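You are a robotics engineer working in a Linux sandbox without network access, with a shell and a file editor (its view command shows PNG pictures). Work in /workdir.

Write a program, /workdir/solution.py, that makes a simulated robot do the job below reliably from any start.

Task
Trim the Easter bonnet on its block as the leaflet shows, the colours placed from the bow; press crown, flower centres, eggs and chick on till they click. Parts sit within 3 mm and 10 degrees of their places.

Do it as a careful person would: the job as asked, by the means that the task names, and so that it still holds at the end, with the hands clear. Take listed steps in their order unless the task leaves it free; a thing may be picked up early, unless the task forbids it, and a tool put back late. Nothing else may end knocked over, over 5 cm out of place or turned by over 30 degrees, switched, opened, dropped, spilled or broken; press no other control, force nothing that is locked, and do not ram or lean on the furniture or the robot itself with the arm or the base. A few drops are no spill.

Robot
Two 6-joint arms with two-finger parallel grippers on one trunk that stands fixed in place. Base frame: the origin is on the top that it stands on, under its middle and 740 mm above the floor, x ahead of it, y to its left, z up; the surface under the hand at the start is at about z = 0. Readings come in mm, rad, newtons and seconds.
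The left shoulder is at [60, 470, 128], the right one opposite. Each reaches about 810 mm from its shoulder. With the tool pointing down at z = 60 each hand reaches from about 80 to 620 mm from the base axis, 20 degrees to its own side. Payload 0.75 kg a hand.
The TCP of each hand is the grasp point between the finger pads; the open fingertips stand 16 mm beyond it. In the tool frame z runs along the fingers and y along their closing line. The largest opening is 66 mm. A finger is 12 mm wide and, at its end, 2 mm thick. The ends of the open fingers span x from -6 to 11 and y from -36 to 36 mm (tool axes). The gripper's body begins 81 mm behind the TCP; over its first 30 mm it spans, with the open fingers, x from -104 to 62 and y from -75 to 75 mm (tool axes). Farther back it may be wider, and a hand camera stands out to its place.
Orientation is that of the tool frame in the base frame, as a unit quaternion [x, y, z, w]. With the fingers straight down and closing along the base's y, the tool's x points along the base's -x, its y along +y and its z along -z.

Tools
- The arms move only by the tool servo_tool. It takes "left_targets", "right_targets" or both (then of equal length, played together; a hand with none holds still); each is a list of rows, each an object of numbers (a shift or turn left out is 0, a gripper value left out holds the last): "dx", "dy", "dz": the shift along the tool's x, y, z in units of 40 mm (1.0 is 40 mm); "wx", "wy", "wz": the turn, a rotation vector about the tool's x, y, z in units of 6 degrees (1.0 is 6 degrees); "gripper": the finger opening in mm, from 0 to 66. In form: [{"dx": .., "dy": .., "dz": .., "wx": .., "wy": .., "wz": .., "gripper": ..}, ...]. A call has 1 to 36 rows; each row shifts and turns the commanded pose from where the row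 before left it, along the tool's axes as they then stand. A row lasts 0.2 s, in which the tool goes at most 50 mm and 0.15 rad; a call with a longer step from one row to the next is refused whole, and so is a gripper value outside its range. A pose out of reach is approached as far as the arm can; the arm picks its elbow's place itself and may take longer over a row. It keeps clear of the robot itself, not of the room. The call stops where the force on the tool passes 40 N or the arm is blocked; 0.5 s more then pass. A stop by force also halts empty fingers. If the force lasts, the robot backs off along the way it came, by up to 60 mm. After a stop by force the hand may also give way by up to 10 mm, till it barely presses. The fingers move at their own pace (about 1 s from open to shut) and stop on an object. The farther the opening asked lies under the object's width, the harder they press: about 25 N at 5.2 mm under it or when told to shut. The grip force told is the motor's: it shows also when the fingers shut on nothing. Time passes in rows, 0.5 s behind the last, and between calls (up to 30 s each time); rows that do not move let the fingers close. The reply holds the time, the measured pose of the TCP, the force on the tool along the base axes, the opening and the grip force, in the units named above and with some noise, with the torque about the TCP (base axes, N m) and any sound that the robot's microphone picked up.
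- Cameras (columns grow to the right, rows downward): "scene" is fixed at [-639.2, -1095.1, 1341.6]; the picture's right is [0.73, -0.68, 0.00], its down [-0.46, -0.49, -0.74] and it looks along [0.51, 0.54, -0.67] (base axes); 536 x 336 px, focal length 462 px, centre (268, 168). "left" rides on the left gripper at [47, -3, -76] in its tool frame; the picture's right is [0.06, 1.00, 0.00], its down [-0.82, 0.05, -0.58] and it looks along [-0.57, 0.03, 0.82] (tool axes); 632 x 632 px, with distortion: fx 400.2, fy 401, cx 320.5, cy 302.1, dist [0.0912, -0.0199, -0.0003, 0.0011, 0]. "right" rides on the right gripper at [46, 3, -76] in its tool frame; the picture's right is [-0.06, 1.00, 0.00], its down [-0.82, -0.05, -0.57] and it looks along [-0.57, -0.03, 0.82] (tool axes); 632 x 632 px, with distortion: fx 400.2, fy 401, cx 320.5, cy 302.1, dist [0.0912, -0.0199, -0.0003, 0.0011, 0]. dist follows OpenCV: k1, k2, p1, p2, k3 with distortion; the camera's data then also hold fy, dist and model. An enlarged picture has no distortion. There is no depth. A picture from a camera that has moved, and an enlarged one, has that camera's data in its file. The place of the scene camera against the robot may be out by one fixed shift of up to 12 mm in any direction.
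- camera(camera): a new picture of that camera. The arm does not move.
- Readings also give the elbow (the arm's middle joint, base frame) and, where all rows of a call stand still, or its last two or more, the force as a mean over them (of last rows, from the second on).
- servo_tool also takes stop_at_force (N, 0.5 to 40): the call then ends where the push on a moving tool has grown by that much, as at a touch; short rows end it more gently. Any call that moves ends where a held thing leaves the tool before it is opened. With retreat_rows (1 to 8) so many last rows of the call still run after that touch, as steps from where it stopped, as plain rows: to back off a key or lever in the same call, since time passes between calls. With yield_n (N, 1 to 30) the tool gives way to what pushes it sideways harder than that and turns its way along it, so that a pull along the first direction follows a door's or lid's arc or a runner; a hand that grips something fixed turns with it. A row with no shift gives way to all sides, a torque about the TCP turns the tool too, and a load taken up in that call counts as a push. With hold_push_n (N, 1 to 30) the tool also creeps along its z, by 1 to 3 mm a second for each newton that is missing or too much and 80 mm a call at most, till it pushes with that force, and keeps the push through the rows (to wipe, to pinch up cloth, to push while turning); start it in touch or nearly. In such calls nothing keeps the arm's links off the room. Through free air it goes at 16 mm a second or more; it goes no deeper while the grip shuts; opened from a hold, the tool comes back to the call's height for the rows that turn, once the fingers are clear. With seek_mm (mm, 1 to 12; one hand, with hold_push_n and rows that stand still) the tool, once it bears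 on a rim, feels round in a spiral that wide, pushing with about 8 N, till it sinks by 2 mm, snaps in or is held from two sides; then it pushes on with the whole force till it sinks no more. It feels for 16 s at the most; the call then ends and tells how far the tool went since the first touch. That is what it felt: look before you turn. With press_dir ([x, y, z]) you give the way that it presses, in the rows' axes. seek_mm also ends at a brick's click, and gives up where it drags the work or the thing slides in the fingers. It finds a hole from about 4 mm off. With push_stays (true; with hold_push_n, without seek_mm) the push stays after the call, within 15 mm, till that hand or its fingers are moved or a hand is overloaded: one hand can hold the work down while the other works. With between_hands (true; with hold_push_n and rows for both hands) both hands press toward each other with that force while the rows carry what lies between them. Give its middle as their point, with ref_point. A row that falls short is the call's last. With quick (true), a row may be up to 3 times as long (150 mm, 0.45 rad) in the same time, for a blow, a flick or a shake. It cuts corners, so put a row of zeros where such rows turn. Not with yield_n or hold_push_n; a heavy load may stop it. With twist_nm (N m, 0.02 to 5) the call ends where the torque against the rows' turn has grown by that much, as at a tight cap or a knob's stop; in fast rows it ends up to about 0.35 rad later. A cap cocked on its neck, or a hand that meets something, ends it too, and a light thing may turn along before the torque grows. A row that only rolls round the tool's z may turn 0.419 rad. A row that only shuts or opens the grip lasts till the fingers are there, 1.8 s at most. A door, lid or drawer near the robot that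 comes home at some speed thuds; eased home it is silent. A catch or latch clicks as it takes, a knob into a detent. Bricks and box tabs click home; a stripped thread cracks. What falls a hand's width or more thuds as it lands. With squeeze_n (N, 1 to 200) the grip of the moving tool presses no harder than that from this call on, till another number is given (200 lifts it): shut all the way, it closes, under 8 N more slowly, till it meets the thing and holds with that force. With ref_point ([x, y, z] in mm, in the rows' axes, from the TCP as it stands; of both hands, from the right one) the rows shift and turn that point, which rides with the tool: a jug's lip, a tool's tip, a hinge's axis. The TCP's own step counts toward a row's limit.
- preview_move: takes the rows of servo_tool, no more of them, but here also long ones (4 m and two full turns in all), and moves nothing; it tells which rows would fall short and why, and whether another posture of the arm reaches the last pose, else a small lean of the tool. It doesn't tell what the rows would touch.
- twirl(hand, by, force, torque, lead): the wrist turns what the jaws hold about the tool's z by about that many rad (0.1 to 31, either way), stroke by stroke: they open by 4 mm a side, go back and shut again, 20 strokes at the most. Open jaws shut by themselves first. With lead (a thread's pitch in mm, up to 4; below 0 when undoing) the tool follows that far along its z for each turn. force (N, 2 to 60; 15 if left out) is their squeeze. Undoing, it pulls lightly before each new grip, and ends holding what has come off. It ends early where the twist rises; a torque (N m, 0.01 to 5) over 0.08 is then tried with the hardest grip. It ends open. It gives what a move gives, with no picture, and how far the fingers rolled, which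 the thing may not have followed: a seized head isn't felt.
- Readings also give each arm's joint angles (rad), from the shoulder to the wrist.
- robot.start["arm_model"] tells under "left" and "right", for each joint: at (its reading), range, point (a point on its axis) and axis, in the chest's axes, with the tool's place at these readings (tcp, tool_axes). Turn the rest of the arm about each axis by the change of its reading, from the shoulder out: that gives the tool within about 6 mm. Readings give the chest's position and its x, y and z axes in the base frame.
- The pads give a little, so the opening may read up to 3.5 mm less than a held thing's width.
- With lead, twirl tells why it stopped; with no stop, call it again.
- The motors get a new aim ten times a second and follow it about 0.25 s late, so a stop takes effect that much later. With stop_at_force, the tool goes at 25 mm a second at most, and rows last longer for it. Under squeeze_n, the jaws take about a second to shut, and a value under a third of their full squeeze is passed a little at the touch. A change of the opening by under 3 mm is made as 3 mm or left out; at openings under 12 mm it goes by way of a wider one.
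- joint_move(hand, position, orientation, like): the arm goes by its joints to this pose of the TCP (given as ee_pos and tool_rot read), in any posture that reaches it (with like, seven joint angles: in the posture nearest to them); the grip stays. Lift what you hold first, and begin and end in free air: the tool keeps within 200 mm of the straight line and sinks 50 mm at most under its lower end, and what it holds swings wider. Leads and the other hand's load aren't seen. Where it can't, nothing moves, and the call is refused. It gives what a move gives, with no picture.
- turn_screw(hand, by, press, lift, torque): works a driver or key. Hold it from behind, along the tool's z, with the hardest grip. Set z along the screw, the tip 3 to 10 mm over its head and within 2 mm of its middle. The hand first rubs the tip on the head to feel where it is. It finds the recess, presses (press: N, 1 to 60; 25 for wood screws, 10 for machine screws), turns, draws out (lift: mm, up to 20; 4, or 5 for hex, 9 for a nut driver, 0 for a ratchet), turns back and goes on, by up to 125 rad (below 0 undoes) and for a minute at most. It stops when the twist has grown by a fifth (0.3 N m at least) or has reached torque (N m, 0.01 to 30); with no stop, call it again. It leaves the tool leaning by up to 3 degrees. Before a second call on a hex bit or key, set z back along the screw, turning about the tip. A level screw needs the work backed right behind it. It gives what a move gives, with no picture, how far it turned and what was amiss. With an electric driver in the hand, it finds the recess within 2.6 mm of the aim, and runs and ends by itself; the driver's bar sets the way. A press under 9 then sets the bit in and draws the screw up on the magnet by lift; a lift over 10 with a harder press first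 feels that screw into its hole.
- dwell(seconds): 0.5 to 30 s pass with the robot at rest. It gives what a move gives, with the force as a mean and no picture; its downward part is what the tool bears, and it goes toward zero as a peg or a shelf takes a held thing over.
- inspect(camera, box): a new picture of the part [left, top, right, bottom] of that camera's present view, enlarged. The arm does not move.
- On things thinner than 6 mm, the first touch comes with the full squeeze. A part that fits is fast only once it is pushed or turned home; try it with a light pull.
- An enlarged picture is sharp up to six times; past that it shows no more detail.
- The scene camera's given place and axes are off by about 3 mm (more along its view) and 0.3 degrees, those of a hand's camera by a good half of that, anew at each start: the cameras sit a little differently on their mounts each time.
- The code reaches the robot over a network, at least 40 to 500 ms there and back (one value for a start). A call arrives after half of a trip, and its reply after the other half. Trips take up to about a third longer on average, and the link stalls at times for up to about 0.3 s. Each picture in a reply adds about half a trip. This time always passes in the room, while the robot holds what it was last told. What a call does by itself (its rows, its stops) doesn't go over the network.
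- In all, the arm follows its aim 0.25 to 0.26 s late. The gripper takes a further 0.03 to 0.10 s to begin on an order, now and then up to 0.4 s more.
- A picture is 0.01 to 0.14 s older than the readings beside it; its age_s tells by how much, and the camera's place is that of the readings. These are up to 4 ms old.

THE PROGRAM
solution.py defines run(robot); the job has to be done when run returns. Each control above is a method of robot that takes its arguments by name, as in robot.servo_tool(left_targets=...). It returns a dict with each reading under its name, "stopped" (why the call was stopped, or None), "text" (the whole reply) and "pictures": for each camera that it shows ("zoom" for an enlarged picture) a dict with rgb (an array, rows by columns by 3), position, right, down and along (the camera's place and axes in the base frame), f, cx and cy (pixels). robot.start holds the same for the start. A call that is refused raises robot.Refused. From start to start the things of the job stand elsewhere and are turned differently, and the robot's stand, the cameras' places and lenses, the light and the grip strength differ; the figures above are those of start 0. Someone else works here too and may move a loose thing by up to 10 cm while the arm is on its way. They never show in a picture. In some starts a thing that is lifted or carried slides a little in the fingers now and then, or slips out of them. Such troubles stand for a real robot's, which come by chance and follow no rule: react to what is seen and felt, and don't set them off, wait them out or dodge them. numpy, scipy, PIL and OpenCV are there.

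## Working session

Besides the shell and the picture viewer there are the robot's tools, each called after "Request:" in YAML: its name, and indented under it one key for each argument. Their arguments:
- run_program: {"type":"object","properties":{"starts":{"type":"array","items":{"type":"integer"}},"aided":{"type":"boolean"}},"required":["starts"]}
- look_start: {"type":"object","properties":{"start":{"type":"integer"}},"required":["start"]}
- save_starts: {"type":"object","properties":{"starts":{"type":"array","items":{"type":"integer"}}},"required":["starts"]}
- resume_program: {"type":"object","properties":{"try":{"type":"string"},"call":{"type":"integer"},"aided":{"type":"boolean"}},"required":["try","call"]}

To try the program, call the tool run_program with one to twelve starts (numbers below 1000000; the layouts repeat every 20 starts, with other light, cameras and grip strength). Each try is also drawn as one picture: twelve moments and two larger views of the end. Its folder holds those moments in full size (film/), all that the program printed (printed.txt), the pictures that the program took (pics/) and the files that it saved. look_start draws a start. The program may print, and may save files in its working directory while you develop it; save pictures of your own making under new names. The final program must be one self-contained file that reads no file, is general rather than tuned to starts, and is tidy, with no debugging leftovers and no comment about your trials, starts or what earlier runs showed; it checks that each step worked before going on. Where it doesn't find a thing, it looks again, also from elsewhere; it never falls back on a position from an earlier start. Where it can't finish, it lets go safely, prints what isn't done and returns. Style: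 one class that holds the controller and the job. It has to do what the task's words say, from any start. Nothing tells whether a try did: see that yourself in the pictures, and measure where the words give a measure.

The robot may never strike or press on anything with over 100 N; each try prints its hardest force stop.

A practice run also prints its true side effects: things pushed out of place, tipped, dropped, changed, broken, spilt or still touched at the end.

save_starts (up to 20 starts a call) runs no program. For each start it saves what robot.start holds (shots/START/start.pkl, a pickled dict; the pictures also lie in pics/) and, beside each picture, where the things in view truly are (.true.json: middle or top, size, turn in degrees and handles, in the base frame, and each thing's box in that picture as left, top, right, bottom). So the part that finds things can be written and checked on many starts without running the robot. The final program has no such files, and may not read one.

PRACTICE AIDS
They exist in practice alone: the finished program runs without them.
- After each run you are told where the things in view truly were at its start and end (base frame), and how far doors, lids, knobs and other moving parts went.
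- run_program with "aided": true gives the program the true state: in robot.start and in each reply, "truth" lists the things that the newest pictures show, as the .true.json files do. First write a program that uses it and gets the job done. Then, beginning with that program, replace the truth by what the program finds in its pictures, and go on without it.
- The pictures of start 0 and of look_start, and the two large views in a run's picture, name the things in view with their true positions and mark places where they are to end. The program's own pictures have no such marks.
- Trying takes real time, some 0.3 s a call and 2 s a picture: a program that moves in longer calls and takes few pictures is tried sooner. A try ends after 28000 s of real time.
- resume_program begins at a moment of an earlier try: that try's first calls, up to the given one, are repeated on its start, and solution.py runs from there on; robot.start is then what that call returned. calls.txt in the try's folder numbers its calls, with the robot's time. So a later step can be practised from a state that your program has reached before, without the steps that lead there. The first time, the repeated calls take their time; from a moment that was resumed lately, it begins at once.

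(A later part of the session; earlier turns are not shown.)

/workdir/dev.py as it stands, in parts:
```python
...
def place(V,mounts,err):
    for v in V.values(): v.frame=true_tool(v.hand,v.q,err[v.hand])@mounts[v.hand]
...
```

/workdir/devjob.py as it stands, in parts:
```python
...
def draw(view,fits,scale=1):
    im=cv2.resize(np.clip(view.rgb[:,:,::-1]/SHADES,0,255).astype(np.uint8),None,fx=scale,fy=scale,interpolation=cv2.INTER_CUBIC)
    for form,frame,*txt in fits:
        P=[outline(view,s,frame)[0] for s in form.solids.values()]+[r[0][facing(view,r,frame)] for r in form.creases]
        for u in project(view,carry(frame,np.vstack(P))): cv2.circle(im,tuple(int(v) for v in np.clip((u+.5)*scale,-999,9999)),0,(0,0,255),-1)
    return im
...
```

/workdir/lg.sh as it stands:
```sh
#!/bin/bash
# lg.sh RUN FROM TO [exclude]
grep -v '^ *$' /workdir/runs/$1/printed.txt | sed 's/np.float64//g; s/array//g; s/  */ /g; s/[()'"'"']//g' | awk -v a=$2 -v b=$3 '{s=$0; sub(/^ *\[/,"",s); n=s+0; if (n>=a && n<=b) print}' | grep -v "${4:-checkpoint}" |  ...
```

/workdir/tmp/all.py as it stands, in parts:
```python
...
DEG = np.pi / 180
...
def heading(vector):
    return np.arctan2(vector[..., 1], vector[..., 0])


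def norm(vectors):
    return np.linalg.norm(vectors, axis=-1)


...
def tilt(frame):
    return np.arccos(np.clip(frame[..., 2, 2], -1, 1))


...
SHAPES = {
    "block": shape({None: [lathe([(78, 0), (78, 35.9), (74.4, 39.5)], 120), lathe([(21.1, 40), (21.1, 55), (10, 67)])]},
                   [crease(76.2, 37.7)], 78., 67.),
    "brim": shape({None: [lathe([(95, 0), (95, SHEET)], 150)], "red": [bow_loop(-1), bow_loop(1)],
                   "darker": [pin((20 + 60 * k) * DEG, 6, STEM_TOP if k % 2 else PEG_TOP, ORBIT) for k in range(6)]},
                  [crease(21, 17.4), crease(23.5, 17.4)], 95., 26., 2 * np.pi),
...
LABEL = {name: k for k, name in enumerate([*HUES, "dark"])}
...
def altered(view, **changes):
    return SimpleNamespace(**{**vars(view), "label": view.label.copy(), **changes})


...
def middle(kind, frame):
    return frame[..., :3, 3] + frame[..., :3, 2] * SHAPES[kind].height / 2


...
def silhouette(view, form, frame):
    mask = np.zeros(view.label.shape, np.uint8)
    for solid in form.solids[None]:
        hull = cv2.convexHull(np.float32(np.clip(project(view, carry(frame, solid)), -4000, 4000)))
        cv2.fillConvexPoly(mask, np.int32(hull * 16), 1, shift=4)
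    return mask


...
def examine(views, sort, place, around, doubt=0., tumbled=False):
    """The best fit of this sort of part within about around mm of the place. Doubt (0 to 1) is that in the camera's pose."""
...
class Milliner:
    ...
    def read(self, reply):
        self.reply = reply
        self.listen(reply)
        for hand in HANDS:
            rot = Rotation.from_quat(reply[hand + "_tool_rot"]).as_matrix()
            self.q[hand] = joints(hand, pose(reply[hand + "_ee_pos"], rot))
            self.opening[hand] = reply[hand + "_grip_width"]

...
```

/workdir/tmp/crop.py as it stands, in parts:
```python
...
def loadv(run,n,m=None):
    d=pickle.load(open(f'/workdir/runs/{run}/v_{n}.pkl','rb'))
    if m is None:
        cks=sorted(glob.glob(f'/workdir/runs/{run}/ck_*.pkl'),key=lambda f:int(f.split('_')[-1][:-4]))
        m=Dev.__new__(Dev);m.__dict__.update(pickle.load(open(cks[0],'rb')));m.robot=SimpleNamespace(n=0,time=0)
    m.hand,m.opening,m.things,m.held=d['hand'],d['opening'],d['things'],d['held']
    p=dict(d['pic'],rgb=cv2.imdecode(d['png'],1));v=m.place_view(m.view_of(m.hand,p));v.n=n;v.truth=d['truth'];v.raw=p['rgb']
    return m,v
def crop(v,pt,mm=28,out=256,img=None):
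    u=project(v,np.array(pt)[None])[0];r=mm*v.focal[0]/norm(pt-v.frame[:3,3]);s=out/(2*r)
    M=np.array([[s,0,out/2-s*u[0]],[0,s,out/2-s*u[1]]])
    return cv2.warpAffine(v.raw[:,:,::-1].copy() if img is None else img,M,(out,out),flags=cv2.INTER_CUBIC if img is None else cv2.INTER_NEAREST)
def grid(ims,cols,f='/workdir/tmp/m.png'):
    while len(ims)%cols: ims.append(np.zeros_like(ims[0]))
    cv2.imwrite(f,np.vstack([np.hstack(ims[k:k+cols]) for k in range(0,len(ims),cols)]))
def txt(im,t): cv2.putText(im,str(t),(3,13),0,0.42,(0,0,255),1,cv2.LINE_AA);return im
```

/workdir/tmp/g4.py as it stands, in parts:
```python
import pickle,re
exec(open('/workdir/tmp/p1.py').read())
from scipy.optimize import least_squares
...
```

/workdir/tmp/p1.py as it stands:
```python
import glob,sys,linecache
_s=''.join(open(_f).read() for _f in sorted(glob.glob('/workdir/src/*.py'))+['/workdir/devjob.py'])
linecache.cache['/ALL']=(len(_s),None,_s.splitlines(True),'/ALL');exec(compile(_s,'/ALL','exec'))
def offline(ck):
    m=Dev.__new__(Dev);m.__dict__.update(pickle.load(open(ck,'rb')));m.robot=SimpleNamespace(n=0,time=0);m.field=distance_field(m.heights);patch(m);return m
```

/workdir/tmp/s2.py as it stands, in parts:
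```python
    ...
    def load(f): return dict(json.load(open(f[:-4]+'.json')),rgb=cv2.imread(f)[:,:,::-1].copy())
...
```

View /workdir/tmp/m.png

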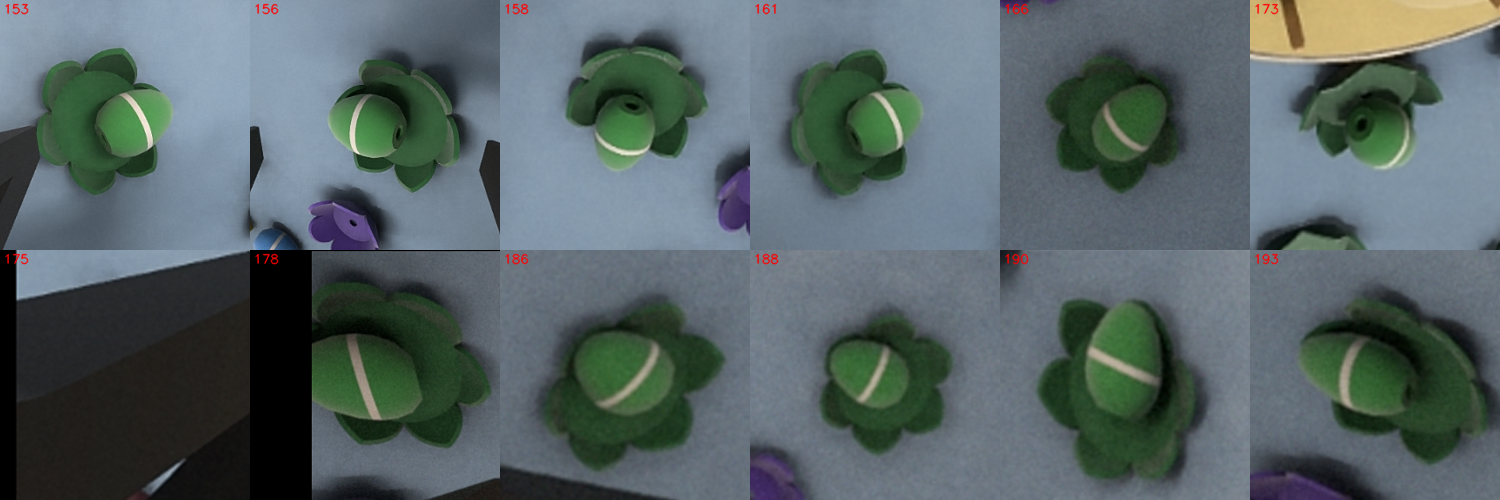

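```bash
cd /workdir; grep -v '^$' src/30_vision.py
```

```text
# ---------------------------------------------------------------- pictures
TABLE_RGB = np.array([106., 122., 133.])
SHADES = 16     # steps to a grey level in a kept picture
# Stretches of log(red / green) and log(blue / green), counted from the table's, that each colour covers.
HUES = {"table": (-0.03, 0.02, 0.03, -0.03), "white": (0.14, -0.12, 0.2, -0.2), "blue": (-0.085, 0.09, -0.36, 0.23),
        "purple": (0.28, 0.36, 0.48, 0.72), "lilac": (0.25, 0.1, 0.36, 0.29), "pink": (0.42, 0., 0.68, 0.07),
        "red": (0.95, 0.15, 1.25, 0.35), "orange": (0.66, -0.58, 0.8, -0.92), "brown": (0.37, -0.24, 0.5, -0.42),
        "wood": (0.36, -0.42, 0.5, -0.62), "straw": (0.23, -0.43, 0.29, -0.7), "gold": (0.3, -0.92, 0.32, -1.3),
        "green": (-0.1, -0.34, -0.5, -0.59), "lime": (-0.28, -0.56, -0.47, -0.7)}
LABEL = {name: k for k, name in enumerate([*HUES, "dark"])}
AKIN = {"green": ["lime"], "lime": ["green"], "wood": ["brown"], "brown": ["wood"]}
# What rims, stripes and shaded sides look like.
FRINGE = {"straw": ["white"], "gold": ["straw"], "wood": ["straw"], "orange": ["brown", "red", "white"], "blue": ["white"],
          "lime": ["white"], "lilac": ["pink"], "purple": ["lilac"]}
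def hue_table():
    grid = np.stack(np.meshgrid(*[np.arange(-160, 160) / 100] * 2, indexing="ij"), -1)
    away = []
    for ends in HUES.values():
        start, span = np.array(ends[:2]), np.subtract(ends[2:], ends[:2])
        away.append(norm(grid - start - np.clip((grid - start) @ span / (span @ span), 0, 1)[..., None] * span))
    return np.argmin(away, 0).astype(np.uint8)
HUE_TABLE = hue_table()
def table_colour(pictures):
    """The table's colour in one camera's pictures: the most common bluish tint between the picture's top and the fingers."""
    pixels = np.vstack([cv2.blur(p["rgb"], (5, 5))[:200:4, ::4].reshape(-1, 3) for p in pictures]).astype(float)
    pixels = pixels[(pixels.mean(1) > 0.6 * np.median(pixels.mean(1))) & (pixels.max(1) < 248)]
    blue = np.log((pixels[:, 2] + 8) / (pixels[:, 0] + 8))
    return np.median(pixels[np.abs(blue - np.percentile(blue, 80)) < 0.08], 0)
def given_frame(picture):
    left, _, right = np.linalg.svd(np.array([picture["right"], picture["down"], picture["along"]], float).T)
    return pose(picture["position"], left @ right)
def make_view(picture, table):
    rgb = cv2.GaussianBlur(picture["rgb"].astype(np.float32), (0, 0), 0.7) * np.float32(TABLE_RGB / table)
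    log = np.log(cv2.GaussianBlur(rgb, (0, 0), 0.7) + 8) - np.float32(np.log(TABLE_RGB + 8))
    red, blue = log[..., 0] - log[..., 1], log[..., 2] - log[..., 1]
    label = HUE_TABLE[np.clip(red * 100 + 160.5, 0, 319).astype(int), np.clip(blue * 100 + 160.5, 0, 319).astype(int)]
    label[(label <= LABEL["white"]) & (log.mean(2) < -0.8)] = LABEL["dark"]
    return SimpleNamespace(rgb=np.uint16(rgb * SHADES), label=label, frame=given_frame(picture), size=np.array(label.shape[::-1]),
                           focal=np.array([picture["f"], picture.get("fy", picture["f"])]),
                           centre=np.array([picture["cx"], picture["cy"]]) - 0.5,
                           dist=np.array(picture.get("dist", np.zeros(5)), float))
def altered(view, **changes):
    return SimpleNamespace(**{**vars(view), "label": view.label.copy(), **changes})
def project(view, points):
    local = (points - view.frame[:3, 3]) @ view.frame[:3, :3]
    x, y = np.moveaxis(local[..., :2] / np.maximum(local[..., 2:], 1.), -1, 0)
    k1, k2, p1, p2 = view.dist[:4]
    r2 = np.minimum(x * x + y * y, 2.)
    gain = 1 + k1 * r2 + k2 * r2 * r2
    return np.stack([x * gain + 2 * p1 * x * y + p2 * (r2 + 2 * x * x),
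                     y * gain + 2 * p2 * x * y + p1 * (r2 + 2 * y * y)], -1) * view.focal + view.centre
def at_height(view, pixel, z):
    """Where the ray through a pixel meets the level z; None if it doesn't."""
    matrix = np.array([[view.focal[0], 0, view.centre[0]], [0, view.focal[1], view.centre[1]], [0, 0, 1]])
    ray = view.frame[:3, :3] @ np.r_[cv2.undistortPoints(np.array([[pixel]], float), matrix, view.dist)[0, 0], 1]
    return view.frame[:3, 3] + ray * (z - view.frame[2, 3]) / ray[2] if ray[2] < -0.2 * norm(ray) else None
def colours_at(view, pixels):
    """The picture's colours at these rows of pixels."""
    return cv2.remap(view.rgb, *np.moveaxis(np.float32(pixels), -1, 0), cv2.INTER_LINEAR, None, cv2.BORDER_REPLICATE) / SHADES
def labels_at(view, pixels):
    """Colour labels at the pixels; what lies off the picture counts as dark, like the fingers."""
    index = np.rint(pixels).astype(int)
    inside = ((index >= 0) & (index < view.size)).all(-1)
    index = np.where(inside[..., None], index, 0)
    return np.where(inside, view.label[index[..., 1], index[..., 0]], LABEL["dark"])
def is_colour(labels, colour, fringe=False):
    names = [colour, *AKIN.get(colour, []), *(FRINGE.get(colour, []) if fringe else [])]
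    return np.isin(np.arange(len(LABEL)), [LABEL[name] for name in names])[labels]
def outline(view, solids, frame):
    """Points of the part, with their picture normals, along the outline that convex solids have together."""
    points, normals, pixels, polygons = [], [], [], []
    for solid in solids:
        flat = project(view, carry(frame, solid))
        hull = cv2.convexHull(flat.astype(np.float32), returnPoints=False)[:, 0]
        after = np.roll(hull, -1)
        side = flat[after] - flat[hull]
        length = norm(side) + 1e-9
        inside = (np.abs(flat - view.size / 2) < view.size).all(1)
        ends = np.r_[0, np.cumsum(length * (inside[hull] & inside[after]) + 1e-9)]
        count = int(np.clip(ends[-1] / 3, 8, 240))
        walked = (np.arange(count) + 0.5) * ends[-1] / count
        k = np.searchsorted(ends, walked) - 1
        share = ((walked - ends[k]) / length[k])[:, None]
        points.append(solid[hull[k]] * (1 - share) + solid[after[k]] * share)
        pixels.append(flat[hull[k]] + side[k] * share)
        normals.append(side[k, ::-1] * [1, -1] / length[k, None])
        polygons.append(np.rint(np.clip(flat[hull], -4000, 4000) * 16).astype(np.int32))
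    points, normals, pixels = np.vstack(points), np.vstack(normals), np.vstack(pixels)
    covered = np.zeros(view.label.shape, np.uint8)
    for polygon in polygons:
        cv2.fillConvexPoly(covered, polygon, 1, shift=4)
    beyond = np.clip(np.rint(pixels + 2 * normals), 0, view.size - 1).astype(int)
    free = covered[beyond[:, 1], beyond[:, 0]] == 0
    return points[free], normals[free]
def facing(view, ring, frame):
    points, faces = ring
    sight = carry(inv(frame), view.frame[None, :3, 3]) - points
    return np.sum(sight * faces, 1) > 0.3 * norm(sight)
def find_edges(view, points, normals, reach, colour):
    """Look along each normal for an edge: one that leaves the colour (or a "darker" thing), else the sharpest.
    Returns the pixels found, where one was found, and where the picture was clear enough to tell."""
    start = project(view, points)
    step = max(0.5, reach / 12)
    offsets = np.arange(-np.ceil(reach / step) - 6, np.ceil(reach / step) + 7) * step
    line = start[:, None] + normals[:, None] * offsets[:, None]
    profile = colours_at(view, line)
    slope = norm(profile[:, 2:] - profile[:, :-2]) / (2 * step)
    before, peak, after = slope[:, 4:-6], slope[:, 5:-5], slope[:, 6:-4]
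    score = np.minimum(peak, 12 + peak / 4) * ((peak >= before) & (peak > after) & (peak > 2.5))
    score = score / (1 + (offsets[6:-6] / reach) ** 2)
    labels = labels_at(view, line)
    dark = labels == LABEL["dark"]
    hidden = dark[:, 11:-1] & dark[:, 12:] | dark[:, :-12] & dark[:, 1:-11]
    hidden &= colour != "dark"
    if colour in ("dark", "darker"):
        score = score * ((profile[:, 7:-5] - profile[:, 5:-7]).sum(-1) > 0)
    elif colour:
        own = is_colour(labels, colour, True).astype(float)
        inner = (own[:, :-12] + own[:, 2:-10] + own[:, 4:-8]) / 3
        outer = (own[:, 8:-4] + own[:, 10:-2] + own[:, 12:]) / 3
        score = score * np.minimum(1, 1.5 * inner) * (1 - 0.85 * outer)
    rows, best = np.arange(len(start)), score.argmax(1)
    before, peak, after = before[rows, best], peak[rows, best], after[rows, best]
    offset = offsets[6:-6][best] + step * np.clip((before - after) / np.minimum(2 * (before - 2 * peak + after), -1e-6), -1, 1)
    found = (score[rows, best] > 0.6) & ~hidden[rows, best]
    return start + normals * offset[:, None], found, found | ~hidden[:, hidden.shape[1] // 2]
def match_edges(view, form, colour, frame, reach):
    """Rows of [point of the part, picture normal, pixel found, is of the outline], and the outline's clear length."""
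    rows, clear = [np.zeros((0, 8))], 0
    for tint, solids in form.solids.items():
        points, normals = outline(view, solids, frame)
        if len(points) and (tint is None or reach <= 8):
            pixels, found, seen = find_edges(view, carry(frame, points), normals, reach, tint or colour)
            rows.append(np.c_[points, normals, pixels, np.full(len(points), tint is None)][found])
            clear += seen.sum() * (tint is None)
    scale = view.focal[0] / norm(frame[:3, 3] - view.frame[:3, 3])
    for ring in form.creases if reach <= 4 else ():
        flat = project(view, carry(frame, ring[0]))
        along = np.roll(flat, -1, 0) - np.roll(flat, 1, 0)
        keep = facing(view, ring, frame)
        keep &= np.arange(len(keep)) % max(1, int(5 / np.mean(norm(along)) + 0.5)) == 0
        if keep.any() and scale > 1.5:
            normals = along[keep, ::-1] * [1, -1] / (norm(along[keep])[:, None] + 1e-9)
            pixels, found, _ = find_edges(view, carry(frame, ring[0][keep]), normals, min(reach, 0.8 * scale), None)
            rows.append(np.c_[ring[0][keep], normals, pixels, np.zeros(keep.sum())][found])
    return np.vstack(rows), clear
def misfit(view, rows, frame):
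    """How far the matched edges lie off the part's, and how that changes with a nudge of the part."""
    points = carry(frame, rows[:, :3])
    across = np.sum(project(view, points + np.vstack([np.zeros(3), np.eye(3) / 100])[:, None]) * rows[:, 3:5], -1)
    pull = (across[1:] - across[0]).T * 100
    return np.sum(rows[:, 5:7] * rows[:, 3:5], 1) - across[0], np.c_[pull, np.cross(points - frame[:3, 3], pull)]
def fit(views, form, colour, frame, slack, reaches=(8, 4, 2.5, 2)):
    """Lay the part's edges on those of the pictures, letting its pose give by about slack (three shifts, three turns).
    Returns its pose, the information on that, the share of the clear outline that fits, and how many points do."""
    prior, firmness = frame, np.diag(1 / np.square(slack))
    for reach in reaches:
        matches = [match_edges(view, form, colour, frame, reach) for view in views]
        for width in (reach / 2, reach / 4, reach / 5):
            information, pull, good = np.zeros((6, 6)), firmness @ gap(prior, frame), 0
            for view, (rows, _) in zip(views, matches):
                error, slope = misfit(view, rows, frame)
                weight = min(1, 50 / (len(rows) + 1)) / (width ** 2 + error ** 2) * width ** 2 / (width ** 2 + error ** 2)
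                information += slope.T @ (slope * weight[:, None])
                pull += slope.T @ (error * weight)
                good += np.sum((np.abs(error) < 1.) * rows[:, 7])
            frame = nudged(frame, np.linalg.solve(information + firmness, pull))
    return SimpleNamespace(frame=frame, information=information, points=good,
                           share=good / (sum(clear for _, clear in matches) + 3))
def search(view, form, colour, stances, around):
    """Slide the part's silhouette over the picture, by up to around mm from each of these poses (all at one spot).
    Returns the best agreement (from -1 to 1) for each of them, and the pose that has it."""
    middle = carry(stances[0], np.array([[0, 0, form.height / 2]]))[0]
    sight = middle - view.frame[:3, 3]
    grain = max(form.radius, form.height / 2) / 20
    axes = np.linalg.qr(np.c_[sight, view.frame[:3, :2]])[0]
    axes = (axes * np.sign(axes[:, 0] @ sight))[:, [1, 2, 0]]
    half, margin = 30, int(around / grain) + 1
    lens = SimpleNamespace(frame=pose(view.frame[:3, 3], axes), focal=norm(sight) / grain, centre=half, dist=np.zeros(5))
    steps = np.arange(-half - margin, half + margin + 1) * grain
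    labels = labels_at(view, project(view, middle + steps[:, None] * axes[:, 0] + steps[:, None, None] * axes[:, 1]))
    clear = np.float32(labels != LABEL["dark"])
    own = np.float32(is_colour(labels, colour))
    exact = np.float32(labels == LABEL[colour])
    scores, frames = [], []
    for stance in stances:
        body = np.zeros((2 * half + 1,) * 2, np.uint8)
        for solid in form.solids[None]:
            hull = cv2.convexHull(np.float32(project(lens, carry(stance, solid))))
            cv2.fillConvexPoly(body, np.int32(hull * 16), 1, shift=4)
        body = cv2.erode(body, np.ones((2, 2)), anchor=(0, 0)) & cv2.erode(body, np.ones((2, 2)), anchor=(1, 1))
        rim = np.float32(cv2.dilate(body, np.ones((7, 7))) - body)
        body = np.float32(body)
        overlap = lambda image, mask: cv2.matchTemplate(image, mask / mask.sum(), cv2.TM_CCORR)
        score = overlap(own * 0.8 + exact * 0.2 + (1 - clear) * 0.55, body) - 0.5 * overlap(own + (1 - clear) * 0.3, rim)
        for ring in form.marks:
            mark = np.zeros_like(body)
            dots = np.rint(project(lens, carry(stance, ring[0][facing(view, ring, stance)]))).astype(int)
            mark[dots[:, 1], dots[:, 0]] = 1
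            if len(dots):
                score += 0.3 * overlap(clear - own, mark)
        row, column = np.unravel_index(score.argmax(), score.shape)
        ray = sight + ((column - margin) * axes[:, 0] + (row - margin) * axes[:, 1]) * grain
        scores.append(score.max())
        frames.append(shifted(stance, ray * sight[2] / ray[2] - sight))
    return np.array(scores), np.array(frames)
def meeting(views, points):
    """Where the cameras' rays through their points (views by cases by 3) meet, and by how much they miss each other."""
    rays = unit(points - np.array([view.frame[None, :3, 3] for view in views]))
    across = np.eye(3) * 1.003 - rays[..., None] * rays[..., None, :]
    place = np.linalg.solve(across.sum(0), (across @ points[..., None]).sum(0))
    return place[..., 0], norm((across @ (points[..., None] - place))[..., 0]).max(0)
```

```bash
cd /workdir; W=170 ./lg.sh 058_start10 320 430 'checkpoint\|TEXT\|refit\|below\|in_place\|plan\|settled\|bonnet\|sweep egg, lime$\|route' | head -20; grep THING runs/058_start10/printed.txt | grep -E "egg|leaf"
cat > tmp/g7.py <<'E'
exec(open('/workdir/tmp/crop.py').read())
import os
ims=[]
for run,ns in (('058_start1',(153,156)),('058_start1',(158,161)),('058_start1',(166,173)),('058_start1',(186,190)),('058_start10',(323,325)),('058_start10',(322,324)),('058_start10',(322,325))):
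    if not all(os.path.exists(f'/workdir/runs/{run}/v_{n}.pkl') for n in ns): continue
    V=[loadv(run,n) for n in ns];m=V[0][0];egg=next(t for t in m.things if t.sort==('egg','lime'));place=middle('egg',egg.frame)
    for mode in (0,1):
        vs=[altered(v) for _,v in V]
        if mode:
            for v in vs:
                for t in m.things:
                    if t.kind=='leaf': v.label[(cv2.dilate(silhouette(v,SHAPES['leaf'],t.frame),np.ones((9,9)))>0)&(v.label==LABEL['green'])]=LABEL['straw']
        f=examine(vs,egg.sort,np.r_[place[:2],2],28,tumbled=True)
        print(run,ns,mode,f and (round(f.share,2),round(f.filled,2),round(f.quality,2),middle('egg',f.frame).round(1),round(tilt(f.frame)/DEG),round(heading(f.frame[:3,2])/DEG)),[(t['name'],t['centre'],t['tilt']) for t in V[0][1].truth if 'egg' in t['name'] and norm(t['centre']-place)<30])
        if f:
            for v in vs: ims.append(txt(crop(v,place,40,200,draw(v,[(SHAPES['egg'],f.frame)])),(v.n,mode)))
    for v in V: ims.append(crop(v[1],place,40,200,np.uint8(np.dstack([v[1].label==LABEL['green'],v[1].label==LABEL['lime'],v[1].label==LABEL['dark']])*200)))
grid(ims,6)
E
python tmp/g7.py
```

```text
[320 705s l] seat leaf 0.83 0.98
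[320 705s l] DONE leaf, green, 200
[325 724s l] inspect egg, lime 0.0 0.0 0.0 [323.13 -69. -30.77] 178 -47.67
[395 930s r] MISHAP the lime egg is nowhere to be seen None [ 416.6 -166.53 263.98] @ locate:1510 < fetch:1936 < advance:1979 < attempt:2008
[395 930s r] move leaf, green, 320 leaf, green 3.98 left True 12.0 0.05 [324.91 -76.12 6.27] 0.2
[409 959s l] gripped leaf 0.41 51.4 0.5 [-0.31 1.23 -1.27]
[411 962s l] searched
[411 962s l] hold 0.51 0.95 [ 2.09 -0.14 2.57 -0.7 2.76 0.81] 44.1
[414 972s l] hold 0.48 0.94 [-1.02 0.16 2.64 0.5 -1.68 -0.17] 45.1
[417 976s l] hold 0.58 0.94 [-0.11 -0.01 0.62 0.04 -0.05 0.37] 44.8
[425 992s l] hold 0.51 0.96 [-1.59 -0.07 -0.14 1.65 -4.97 -1.29] 45.1
[425 992s l] entered [ 2.02 0.42 0.59 -0.93 -5.48 0.12] [0.2, -1.0, 2.6]
[426 995s l] lowered -1.39 [-1.06 1.11 -1.39 -1.11 -5.54 0.19] [0.4, -1.4, 1.9]
[430 1001s l] seat leaf 0.76 0.97
[430 1001s l] DONE leaf, green, 320
[430 1001s l] move large, pink, 80 large, pink 10.55 right False 23.0 0.0 [ 573.93 -123.37 9.18] 0.62
THING ('egg', 'orange') [255.6  89.   13.9] 96 1
THING ('egg', 'blue') [225.9 -12.7  11.3] 98 1
THING ('leaf', 'green') [416.6  19.5   6.4] 0 2
THING ('egg', 'lime') [324.8 -80.9  14.8] 100 1
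THING ('leaf', 'green') [324.9 -76.1   6.3] 0 2
THING ('leaf', 'green') [255.3  84.5   5.6] 1 2
058_start1 (153, 156) 0 (np.float64(0.9), np.float64(0.99), np.float64(0.89), array([ 231.3, -145. ,   13.8]), 89, -86) []
058_start1 (153, 156) 1 (np.float64(0.27), np.float64(0.69), np.float64(0.19), array([ 231.5, -145.9,   13.6]), 96, -80) []
058_start1 (158, 161) 0 (np.float64(0.93), np.float64(0.99), np.float64(0.92), array([ 231.2, -145.3,   12.6]), 95, -86) []
058_start1 (158, 161) 1 (np.float64(0.45), np.float64(0.67), np.float64(0.27), array([ 230.9, -143.7,    2. ]), 175, -80) []
058_start1 (166, 173) 0 (np.float64(0.91), np.float64(0.99), np.float64(0.89), array([ 231.2, -144.7,   14.4]), 92, -85) []
058_start1 (166, 173) 1 (np.float64(0.49), np.float64(0.66), np.float64(0.31), array([ 230.3, -146.8,   14.1]), 81, -93) []
058_start1 (186, 190) 0 (np.float64(0.51), np.float64(0.9), np.float64(0.45), array([ 253.4, -124.5,   -2.8]), 130, 23) []
058_start1 (186, 190) 1 (np.float64(0.39), np.float64(0.62), np.float64(0.24), array([ 233.9, -144.7,   16.1]), 89, -86) []
058_start10 (322, 325) 0 (np.float64(0.79), np.float64(1.0), np.float64(0.78), array([324.8, -80.8,  15.1]), 98, 20) []
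058_start10 (322, 325) 1 (np.float64(0.19), np.float64(0.62), np.float64(0.11), array([324.7, -78.6,  18.5]), 82, 35) []
```

View /workdir/tmp/m.png

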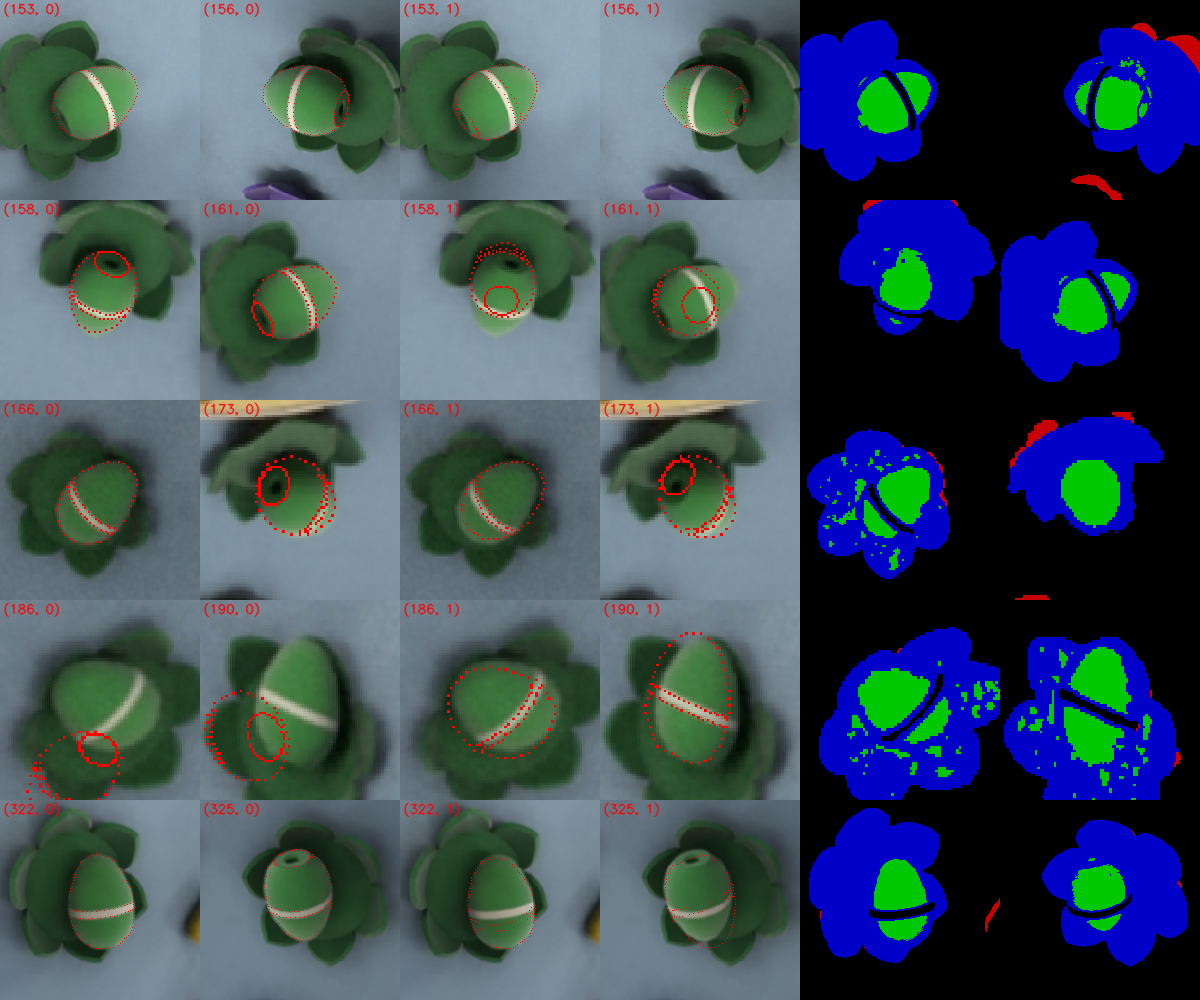

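```bash
cd /workdir; W=190 ./lg.sh 058_start10 55 159 'checkpoint\|TEXT\|below\|in_place\|plan\|sweep\|route' | head -50
```

```text
[57 179s l] refit brim 0.96 0.95 [-0.84 0.04 -0.42 0.48 0.3 0.07] 0.85 0
[59 184s l] settled 0 [-0.17 -0.12 -0.28]
[60 184s l] refit brim 0.93 0.98 [-0.31 0.11 0.1 0.06 -0.23 0.15] 0.54 0
[63 189s l] refit brim 0.9 0.99 [ 2.65 -4.16 -0.81 1.55 0.35 -0.54] 0.47 2
[64 191s l] gripped brim -0.13 46.5 26.7 [ 1.11 -0.15 -0.21]
[66 193s l] hold 0.86 0.98 [ 0.46 -0.46 -0.48 1.6 0.06 0.11] 46.5
[68 199s l] searched
[68 199s l] hold 0.62 0.89 [-14.94 5.76 -1.25 1.14 -19.18 -0.6 ] 46.5
[71 204s l] hold 0.86 0.89 [ 0.02 -0.38 -0.44 0.64 -0.28 1.93] 46.5
[75 213s l] settled 2 [ 0.14 -0.11 -0.11]
[78 216s l] hold 0.92 0.9 [ 0.6 -0.08 -1.28 0.42 0.8 -1.5 ] 46.5
[78 216s l] entered [-0.51 0.06 3.48 -0.26 -0.3 1.79] [1.3, 0.4, 12.9]
[79 218s l] MISHAP stopped in row 10 left hand: the force on the tool passed its limit at 42 N the readings are from after the stop; the commanded pose is now the measured one brim, straw [2
[82 223s l] searched
[82 223s l] hold 0.3 0.9 [-13.66 -3.79 -3.47 -0.2 0.87 1.02] 46.5
[85 231s l] hold 0.67 0.9 [ 0.79 0.31 -0.63 -1.72 -0.7 -2.68] 46.5
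[88 234s l] hold 0.74 0.9 [ 0.11 0.01 -0.56 0.19 0.48 -0.36] 46.5
[91 241s l] settled 1 [-0.15 -0.33 -0.53]
[94 244s l] hold 0.71 0.9 [-0.91 -0.05 -0.28 0.09 0.58 -0.35] 46.5
[94 244s l] entered [ 0.34 0.48 2.06 -1.06 -0.15 0.58] [0.8, 1.2, 11.7]
[95 246s l] MISHAP stopped in row 9 left hand: the force on the tool passed its limit at 41 N the readings are from after the stop; the commanded pose is now the measured one brim, straw [29
[98 251s l] searched
[98 251s l] hold 0.5 0.9 [ 8.22 -0.38 -5.09 0.11 -10.22 -1.87] 46.5
[101 255s l] searched
[101 255s l] hold 0.54 0.91 [-0.96 -4.97 1.27 -0.77 1.46 0.01] 46.5
[104 259s l] hold 0.88 0.91 [ 0.9 0.23 0.07 -0.81 0.6 -1.28] 46.5
[107 265s l] settled 1 [-0.42 -0.19 -0.7 ]
[110 268s l] hold 0.73 0.91 [-0.21 0.59 -0.03 -0.18 -0.18 -1.68] 46.5
[110 268s l] entered [ 0.25 -0.49 4.82 -0.16 -0.34 1.36] [-1.0, 3.7, 17.6]
[112 277s l] MISHAP stopped in row 25 left hand: the held thing left the tool; the commanded pose is now the measured one brim, straw [274.34 448.47 74.48] @ play:1182 < follow:1200 < travel
[121 302s l] inspect block, wood 0.88 0.98 0.86 [305.05 235.66 33.08] 0 -0.8
[128 322s l] inspect brim, straw 0.98 0.95 0.94 [282.83 448.89 12.68] 0 -0.52
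[128 322s l] move brim, straw, None brim, straw 1.93 left True 0.07 0.0 [282.83 448.89 12.68] 0.12
[130 328s l] refit brim 0.94 0.96 [ 0.01 -0.28 0.27 0.35 0.42 0.24] 0.84 0
[134 339s l] settled 2 [-0.01 -0.12 0.25]
[135 339s l] refit brim 0.95 0.98 [ 0.42 0.26 0.12 -0.05 0.16 0.15] 0.54 1
[138 344s l] refit brim 0.93 0.99 [ 0.78 0.14 -0.39 -0.16 -0.26 0.29] 0.47 0
[139 345s l] gripped brim -0.31 46.9 25.9 [-0.65 -0.26 -0.39]
[141 348s l] hold 0.92 0.99 [ 0.95 0.69 0.2 0.24 -0.38 -0.74] 46.9
[143 353s l] hold 0.89 0.91 [ 0.11 -0.04 0.25 0.04 -0.19 -0.17] 46.9
[146 357s l] hold 0.89 0.91 [-0. 0.06 -0.08 0.05 0.03 0.01] 46.9
[150 365s l] settled 2 [ 0.16 0.26 -0.6 ]
[153 368s l] hold 0.92 0.91 [ 0.02 0.01 0.02 -0.04 -0.01 -0.04] 46.9
[153 368s l] entered [-0.57 -0.07 -0.67 -0.36 -0.64 0.02] [0.1, 0.1, 2.1]
[156 373s l] lowered -0.46 [ 0.01 -0.18 -0.46 -0.55 -0.68 -0.13] [-1.2, 0.8, 12.1]
[159 378s l] DONE brim, straw, None
```

```bash
cd /workdir; for s in 13 14; do echo == $s; grep -E "MISHAP|DONE|pop|thud" runs/058_start$s/printed.txt | sed 's/np.float64//g; s/array//g; s/  */ /g; s/(the readings.*one//; s/; the commanded pose is now the measured one//; s/@ play[^<]*< //' | cut -c1-200 | head -n 34; done
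```

```text
== 13
[90 234s l] DONE (('brim', 'straw'), None)
[126 299s l] DONE (('crown', 'straw'), None)
[161 362s l] DONE (('band', 'lilac'), None)
[197 432s r] DONE (('leaf', 'green'), 80)
[278 585s l] DONE (('leaf', 'green'), 200)
[344 732s l] MISHAP stopped in row 6 (left hand): the held thing left the tool ('leaf', 'green') [274.63 109.37 82.12] shift:1208 < sink:1212 < lower:1221 < slip_on:1861 < deliver:1962 < advance:1975 
[347 736s l] MISHAP the part isn't in the fingers as it was ('leaf', 'green') [276.8 106.76 119.12] @ check_hold:1541 < recover:2000 < attempt:2007
[395 826s l] DONE (('leaf', 'green'), 320)
[436 908s r] DONE (('large', 'pink'), 80)
[468 960s r] DONE (('large', 'lilac'), 200)
[500 1022s l] DONE (('large', 'purple'), 320)
[534 1081s r] DONE (('small', 'purple'), 80)
[574 1158s l] DONE (('small', 'white'), 200)
[648 1311s l] DONE (('small', 'pink'), 320)
[744 1576s r] DONE (('centre', 'gold'), 80)
 [745] TEXT ['heard: pop'] ['heard']
 [760] TEXT ['heard: thud'] ['heard']
[854 1898s l] MISHAP the brim and its bow aren't to be seen on the block None [279.99 164.74 171.71] @ review:1589 < advance:1977 < attempt:2008
[868 1953s r] MISHAP the brim and its bow aren't to be seen on the block None [242.36 -71.5 162.66] @ review:1589 < advance:1977 < attempt:2008
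[882 2003s l] MISHAP the brim and its bow aren't to be seen on the block None [259. 167.23 166.3 ] @ review:1589 < advance:1977 < attempt:2008
[896 2059s r] MISHAP the brim and its bow aren't to be seen on the block None [287.69 -74.11 174.77] @ review:1589 < advance:1977 < attempt:2008
[909 2105s l] MISHAP the brim and its bow aren't to be seen on the block None [326.32 100.82 207.35] @ review:1589 < advance:1977 < attempt:2008
[922 2154s r] MISHAP the brim and its bow aren't to be seen on the block None [287.04 -74.96 172.03] @ review:1589 < advance:1977 < attempt:2008
[935 2201s l] MISHAP the brim and its bow aren't to be seen on the block None [326.32 99.62 208.04] @ review:1589 < advance:1977 < attempt:2008
[948 2250s r] MISHAP the brim and its bow aren't to be seen on the block None [287.62 -74.02 174.86] @ review:1589 < advance:1977 < attempt:2008
[961 2296s l] MISHAP the brim and its bow aren't to be seen on the block None [326.62 99.71 208.06] @ review:1589 < advance:1977 < attempt:2008
[974 2345s r] MISHAP the brim and its bow aren't to be seen on the block None [289.31 -74.8 174.2 ] @ review:1589 < advance:1977 < attempt:2008
[987 2392s l] MISHAP the brim and its bow aren't to be seen on the block None [327.72 100.1 208.77] @ review:1589 < advance:1977 < attempt:2008
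[1000 2441s r] MISHAP the brim and its bow aren't to be seen on the block None [289.56 -73.32 174.3 ] @ review:1589 < advance:1977 < attempt:2008
[1013 2487s l] MISHAP the brim and its bow aren't to be seen on the block None [328.14 101.2 208.09] @ review:1589 < advance:1977 < attempt:2008
[1026 2536s r] MISHAP the brim and its bow aren't to be seen on the block None [287.68 -73.84 173.15] @ review:1589 < advance:1977 < attempt:2008
[1039 2583s l] MISHAP the brim and its bow aren't to be seen on the block None [326.54 100.8 207.3 ] @ review:1589 < advance:1977 < attempt:2008
[1052 2632s r] MISHAP the brim and its bow aren't to be seen on the block None [287.05 -73.93 174.74] @ review:1589 < advance:1977 < attempt:2008
[1065 2679s l] MISHAP the brim and its bow aren't to be seen on the block None [326.32 100.89 208.09] @ review:1589 < advance:1977 < attempt:2008
== 14
[82 220s l] DONE (('brim', 'straw'), None)
[119 290s l] DONE (('crown', 'straw'), None)
[148 342s l] DONE (('band', 'lilac'), None)
[182 400s l] DONE (('leaf', 'green'), 80)
[215 458s l] DONE (('leaf', 'green'), 200)
[244 525s l] MISHAP stopped in row 5 (left hand): the held thing left the tool ('leaf', 'green') [301.72 170.59 81.22] shift:1208 < sink:1212 < lower:1221 < slip_on:1861 < deliver:1962 < advance:1975 
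[247 530s l] MISHAP the part isn't in the fingers as it was ('leaf', 'green') [302.33 169.65 117.5 ] @ check_hold:1541 < recover:2000 < attempt:2007
[291 615s l] DONE (('leaf', 'green'), 320)
[306 645s r] MISHAP stopped in row 5 (right hand): the held thing left the tool ('large', 'pink') [ 342.75 -104.51 68.99] follow:1200 < travel:1303 < slip_on:1851 < deliver:1962 < advance:1975 < attem
[395 849s r] MISHAP stopped in row 5 (right hand): the held thing left the tool ('large', 'pink') [339.38 60.65 90.8 ] shift:1208 < settle:1235 < slip_on:1860 < deliver:1962 < advance:1975 < attempt:2
[477 1100s l] MISHAP stopped in row 27 (left hand): the force on the tool passed its limit at 40 N  [652.85 314.88 190.45] follow:1200 < travel:1303 < look_at:1419 < look_at:1415 < inspect:1450 < loca
[529 1266s l] MISHAP stopped in row 35 (left hand): the force on the tool passed its limit at 54 N  [654.83 331.13 186.29] follow:1200 < travel:1303 < look_at:1419 < inspect:1450 < locate:1507 < fetch
[534 1274s l] MISHAP the arm didn't get there None [639.28 302.57 170.62] @ travel:1306 < look_at:1419 < inspect:1450 < locate:1507 < fetch:1936 < advance:1979 < attempt:2008
[539 1286s l] MISHAP stopped in row 8 (left hand): the force on the tool passed its limit at 58 N  [647.23 314.07 177.51] follow:1200 < travel:1303 < look_at:1419 < inspect:1450 < locate:1507 < fetch:
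[544 1299s l] MISHAP stopped in row 17 (left hand): the force on the tool passed its limit at 44 N  [625.77 329.76 167.78] follow:1200 < travel:1303 < look_at:1419 < inspect:1450 < locate:1507 < fetch
[549 1314s l] MISHAP stopped in row 23 (left hand): the force on the tool passed its limit at 45 N  [641.41 308.72 169.43] follow:1200 < travel:1303 < look_at:1419 < inspect:1450 < locate:1507 < fetch
[554 1325s l] MISHAP the arm didn't get there None [635.22 301.96 165.68] @ travel:1306 < look_at:1419 < inspect:1450 < locate:1507 < fetch:1936 < advance:1979 < attempt:2008
[559 1340s l] MISHAP stopped in row 28 (left hand): the force on the tool passed its limit at 40 N  [639.12 348.39 168.82] follow:1200 < travel:1303 < look_at:1419 < inspect:1450 < locate:1507 < fetch
[564 1353s l] MISHAP stopped in row 22 (left hand): the force on the tool passed its limit at 47 N  [643.87 308.04 172.93] follow:1200 < travel:1303 < look_at:1419 < inspect:1450 < locate:1507 < fetch
[574 1383s l] MISHAP stopped in row 8 (left hand): the force on the tool passed its limit at 40 N  [662.38 335.76 184.33] follow:1200 < travel:1303 < look_at:1419 < inspect:1450 < locate:1507 < fetch:
[586 1422s l] MISHAP stopped in row 5 (left hand): the force on the tool passed its limit at 40 N  [602.28 262.51 129.06] follow:1200 < travel:1303 < look_at:1419 < inspect:1450 < locate:1507 < fetch:
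[591 1432s l] MISHAP stopped in row 8 (left hand): the force on the tool passed its limit at 40 N  [644.18 288.98 174.16] follow:1200 < travel:1303 < look_at:1419 < inspect:1450 < locate:1507 < fetch:
[596 1446s l] MISHAP stopped in row 8 (left hand): the force on the tool passed its limit at 40 N  [645.51 292.12 182.64] follow:1200 < travel:1303 < look_at:1419 < inspect:1450 < locate:1507 < fetch:
[601 1460s l] MISHAP stopped in row 19 (left hand): the force on the tool passed its limit at 53 N  [646. 270.73 180.51] follow:1200 < travel:1303 < look_at:1419 < inspect:1450 < locate:1507 < fetch:1
[606 1472s l] MISHAP stopped in row 15 (left hand): the force on the tool passed its limit at 44 N  [646.79 283.27 177.08] follow:1200 < travel:1303 < look_at:1419 < inspect:1450 < locate:1507 < fetch
[611 1487s l] MISHAP stopped in row 18 (left hand): the force on the tool passed its limit at 40 N  [642.55 306.62 177.34] follow:1200 < travel:1303 < look_at:1419 < inspect:1450 < locate:1507 < fetch
[616 1499s l] MISHAP stopped in row 19 (left hand): the force on the tool passed its limit at 50 N  [647.3 270.02 180.46] follow:1200 < travel:1303 < look_at:1419 < inspect:1450 < locate:1507 < fetch:
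[621 1514s l] MISHAP stopped in row 19 (left hand): the force on the tool passed its limit at 42 N  [630.52 308.17 169.26] follow:1200 < travel:1303 < look_at:1419 < inspect:1450 < locate:1507 < fetch
```

```bash
cd /workdir; W=170 ./lg.sh 058_start13 648 765 'checkpoint\|below\|in_place\|plan\|sweep\|route' | head -62
```

```text
[648 1311s l] bonnet 0.97 90.0 [ 0.38 -0.54 0.02 0.1 0.24 -0.53] 40.61
[648 1311s l] seat small 0.97 0.97
[648 1311s l] DONE small, pink, 320
[653 1346s l] inspect centre, gold 0.87 0.98 0.84 [ 403.43 -125.73 7. ] 87 -0.96
[653 1346s l] move centre, gold, 80 centre, gold 20.72 right False 0.0 86.0 [ 403.43 -125.73 7. ] 87.4
[657 1374s r] refit centre 0.88 0.97 [ 0.07 0.26 -0.09 -0.12 0.27 0.32] 0.99 88
[660 1380s r] settled 1 [-0.55 0.32 -1.64]
[661 1380s r] refit centre 0.95 0.98 [-0.09 -0.25 -0.26 -0.16 0.06 -0.17] 0.99 88
[664 1384s r] refit centre 0.96 0.98 [-0.03 0.03 -0. 0.18 -0.56 -0.26] 0.99 87
[665 1386s r] gripped centre -0.59 15.0 25.1 [ 0.81 0.04 -0.52]
[667 1388s r] hold 0.91 0.97 [-0.74 -0.51 0.08 0. -0.79 -0.86] 15.0
[670 1404s r] hold 0.93 0.97 [ 0.06 0.01 -0.14 0.03 0.4 0.02] 15.0
[672 1407s r] settled 0 [-0.74 -2.07 -3.95]
[673 1409s r] put -1.23 [ 1.17 2.14 -1.14 0.7 -0.76 -0.51]
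[681 1435s r] inspect centre, gold 0.85 0.98 0.82 [ 363.97 -208.18 5.89] 88 -2.11
[681 1435s r] move centre, gold, 80 centre, gold 12.29 right False 41.0 0.0 [ 363.97 -208.18 5.89] 88.16
[684 1460s r] refit centre 0.86 0.98 [ 0.03 0.05 -0.41 0.23 0.5 0.18] 0.99 88
[687 1466s r] settled 1 [-0.05 0.49 0.31]
[688 1466s r] refit centre 0.86 0.97 [-0.12 0.06 0.09 0.08 0.71 0.02] 0.99 87
[692 1471s r] refit centre 0.91 0.98 [-0.11 -0.21 0.68 0.54 0.42 -0.4 ] 0.83 86
[693 1472s r] gripped centre -1.2 15.0 24.6 [-1.44 -2.35 -1.49]
[695 1474s r] hold 0.81 0.98 [ 0.92 -0.97 -0.85 0.18 -0.21 -2.88] 15.0
[698 1488s r] hold 0.83 0.97 [ 0.06 -0.04 -0.4 0.01 0.06 -0.38] 15.0
[700 1491s r] settled 0 [-0.03 -0.71 -3.84]
[701 1493s r] put -0.44 [ 0.98 0.75 -0.45 0.28 -0.71 -0.54]
[704 1498s r] move centre, gold, 80 centre, gold 1.3 right True 0.0 0.13 [ 351.16 -133.88 12. ] 0.0
[707 1520s r] refit centre 0.91 0.94 [-1.64 1.2 -0.63 -0.29 -0.13 0.04] 0.98 0
[714 1536s r] settled 5 [0.43 0.69 1.39]
[715 1536s r] refit centre 0.93 0.95 [-0.06 -0.26 -0.45 -0.07 -0.08 -0.23] 0.99 0
[719 1540s r] refit centre 0.92 0.96 [ 0.25 0.06 -0.03 0.03 -0.12 -0.07] 0.99 0
[720 1542s r] gripped centre -1.37 15.0 25.0 [-0.67 -0.91 -1.16]
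[722 1544s r] hold 0.94 0.96 [ 0.84 -0.36 0.14 0.08 0.45 -0.09] 15.0
[724 1548s r] hold 0.9 0.98 [ 0.05 -0.05 -0.09 0.16 0.02 0.42] 15.0
[724 1548s r] bonnet 0.92 36.0 [ 0.37 0.03 -0.23 0.18 0.28 0.16] 40.38
[727 1552s r] hold 0.9 0.96 [ 0.08 0.05 -0.12 -0.14 0.03 -0.15] 15.0
[727 1552s r] bonnet 0.96 77.0 [-0.2 0.13 0.27 0.18 -0.08 -0.05] 40.65
[730 1558s r] settled 1 [-0.18 -0.39 0.85]
[735 1563s r] hold 0.82 0.93 [ 0. -0.14 -0.13 0.31 -0.06 -0.11] 15.0
[735 1563s r] entered [-0.24 1.24 0.49 0.78 -0.13 -0.24] [-0.5, 0.2, 3.9]
[737 1566s r] lowered -0.17 [-0.25 0.91 -0.17 0.87 -0.2 -0.29] [1.0, 0.7, 10.5]
[739 1568s r] press [-0.08 -0.01 -0.02] [0.4, 2.1, 12.8]
[740 1569s r] press [-0.16 0.18 -0.24] [-1.5, 0.4, 13.8]
 [741] TEXT [heard: snap] [heard]
[741 1570s r] press [-0.44 -0.33 -1.05] [-1.7, -1.0, 13.0]
[744 1576s r] DONE centre, gold, 80
 [745] TEXT [heard: pop] [heard]
[749 1604s r] inspect centre, gold 0.4 0.94 0.36 [490.82 44.3 25.76] 6 13.19
[749 1604s r] move centre, gold, 200 centre, gold 4.02 left True 12.96 0.32 [490.82 44.3 25.76] 6.13
[753 1626s l] refit centre 0.11 0.75 [-0.15 11.84 -0.25 0.01 0.68 0.42] 0.96 6
[759 1644s l] inspect centre, gold 0.96 0.98 0.94 [501.35 50.15 6.67] 86 -1.3
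[759 1644s l] move centre, gold, 200 centre, gold 21.93 left False 12.5 86.0 [501.35 50.15 6.67] 86.48
 [760] TEXT [heard: thud] [heard]
[761 1653s l] refit centre 0.93 0.98 [-0.49 -0.24 0.96 -0.16 0.08 -0.01] 0.99 87
[764 1659s l] settled 1 [ 0.29 -0.37 0.69]
[765 1659s l] refit centre 0.97 0.98 [-0.03 0.09 0.39 0.25 0.15 0.02] 0.99 87
```

```bash
cd /workdir; cat > tmp/g8.py <<'E'
import pickle,glob,sys,cv2
exec(open('/workdir/tmp/p1.py').read())
run=sys.argv[1];ims=[]
for n in sys.argv[2:]:
    v=pickle.load(open(f'/workdir/runs/{run}/v_{n}.pkl','rb'));im=cv2.imdecode(v['png'],1)[:,:,::-1].copy()
    cv2.putText(im,n+' '+str(v['opening'][v['hand']]),(5,25),0,0.8,(0,0,255),2);ims.append(cv2.resize(im,(480,480),interpolation=cv2.INTER_AREA))
    print(n,v['opening'],np.round(v['pic']['position']),[(t['name'],t['centre'],t['tilt']) for t in v['truth'] if 'brim' in t['name'] or 'block' in t['name']])
while len(ims)%3: ims.append(ims[0]*0)
cv2.imwrite('/workdir/tmp/m.png',np.vstack([np.hstack(ims[k:k+3]) for k in range(0,len(ims),3)]))
E
ls runs/058_start13/v_7[3-6]*; python tmp/g8.py 058_start13 735 746 749 753 756 761;  python - <<'E'
exec(open('/workdir/tmp/p1.py').read())
c=pickle.load(open('/workdir/runs/058_start13/ck_744.pkl','rb'));print(c['opening'],c['reply']['right_force'],c['reply']['right_ee_pos'],c['reply']['right_finger_force'])
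E
```

```text
runs/058_start13/v_735.pkl
runs/058_start13/v_74.pkl
runs/058_start13/v_746.pkl
runs/058_start13/v_749.pkl
runs/058_start13/v_753.pkl
runs/058_start13/v_756.pkl
runs/058_start13/v_759.pkl
runs/058_start13/v_761.pkl
runs/058_start13/v_765.pkl
735 {'left': 66.0, 'right': 15.0} [232.  39. 164.] [('wooden hat block', [301.0, 47.0, 34.0], 0), ('bonnet brim', [302.0, 48.0, 53.0], 0)]
746 {'left': 66.0, 'right': 20.2} [416.  50. 128.] [('wooden hat block', [301.0, 47.0, 34.0], 0), ('bonnet brim', [480.0, 114.0, 32.0], 11)]
749 {'left': 66.0, 'right': 20.5} [504.  -2. 144.] [('wooden hat block', [301.0, 47.0, 34.0], 0), ('bonnet brim', [469.0, 96.0, 31.0], 11)]
753 {'left': 24.2, 'right': 20.7} [451.  83. 158.] [('wooden hat block', [301.0, 47.0, 34.0], 0), ('bonnet brim', [400.0, -430.0, 232.0], 31)]
756 {'left': 65.6, 'right': 20.7} [434. 100. 140.] [('wooden hat block', [301.0, 47.0, 34.0], 0), ('bonnet brim', [400.0, -431.0, 231.0], 32)]
761 {'left': 31.7, 'right': 20.7} [506.  27. 151.] [('wooden hat block', [301.0, 47.0, 34.0], 0), ('bonnet brim', [304.0, -398.0, 42.0], 4)]
{'left': 66.0, 'right': 19.6} [-2.5, -4.3, -2.7] [257.9, 2.0, 131.1] 0.1
```

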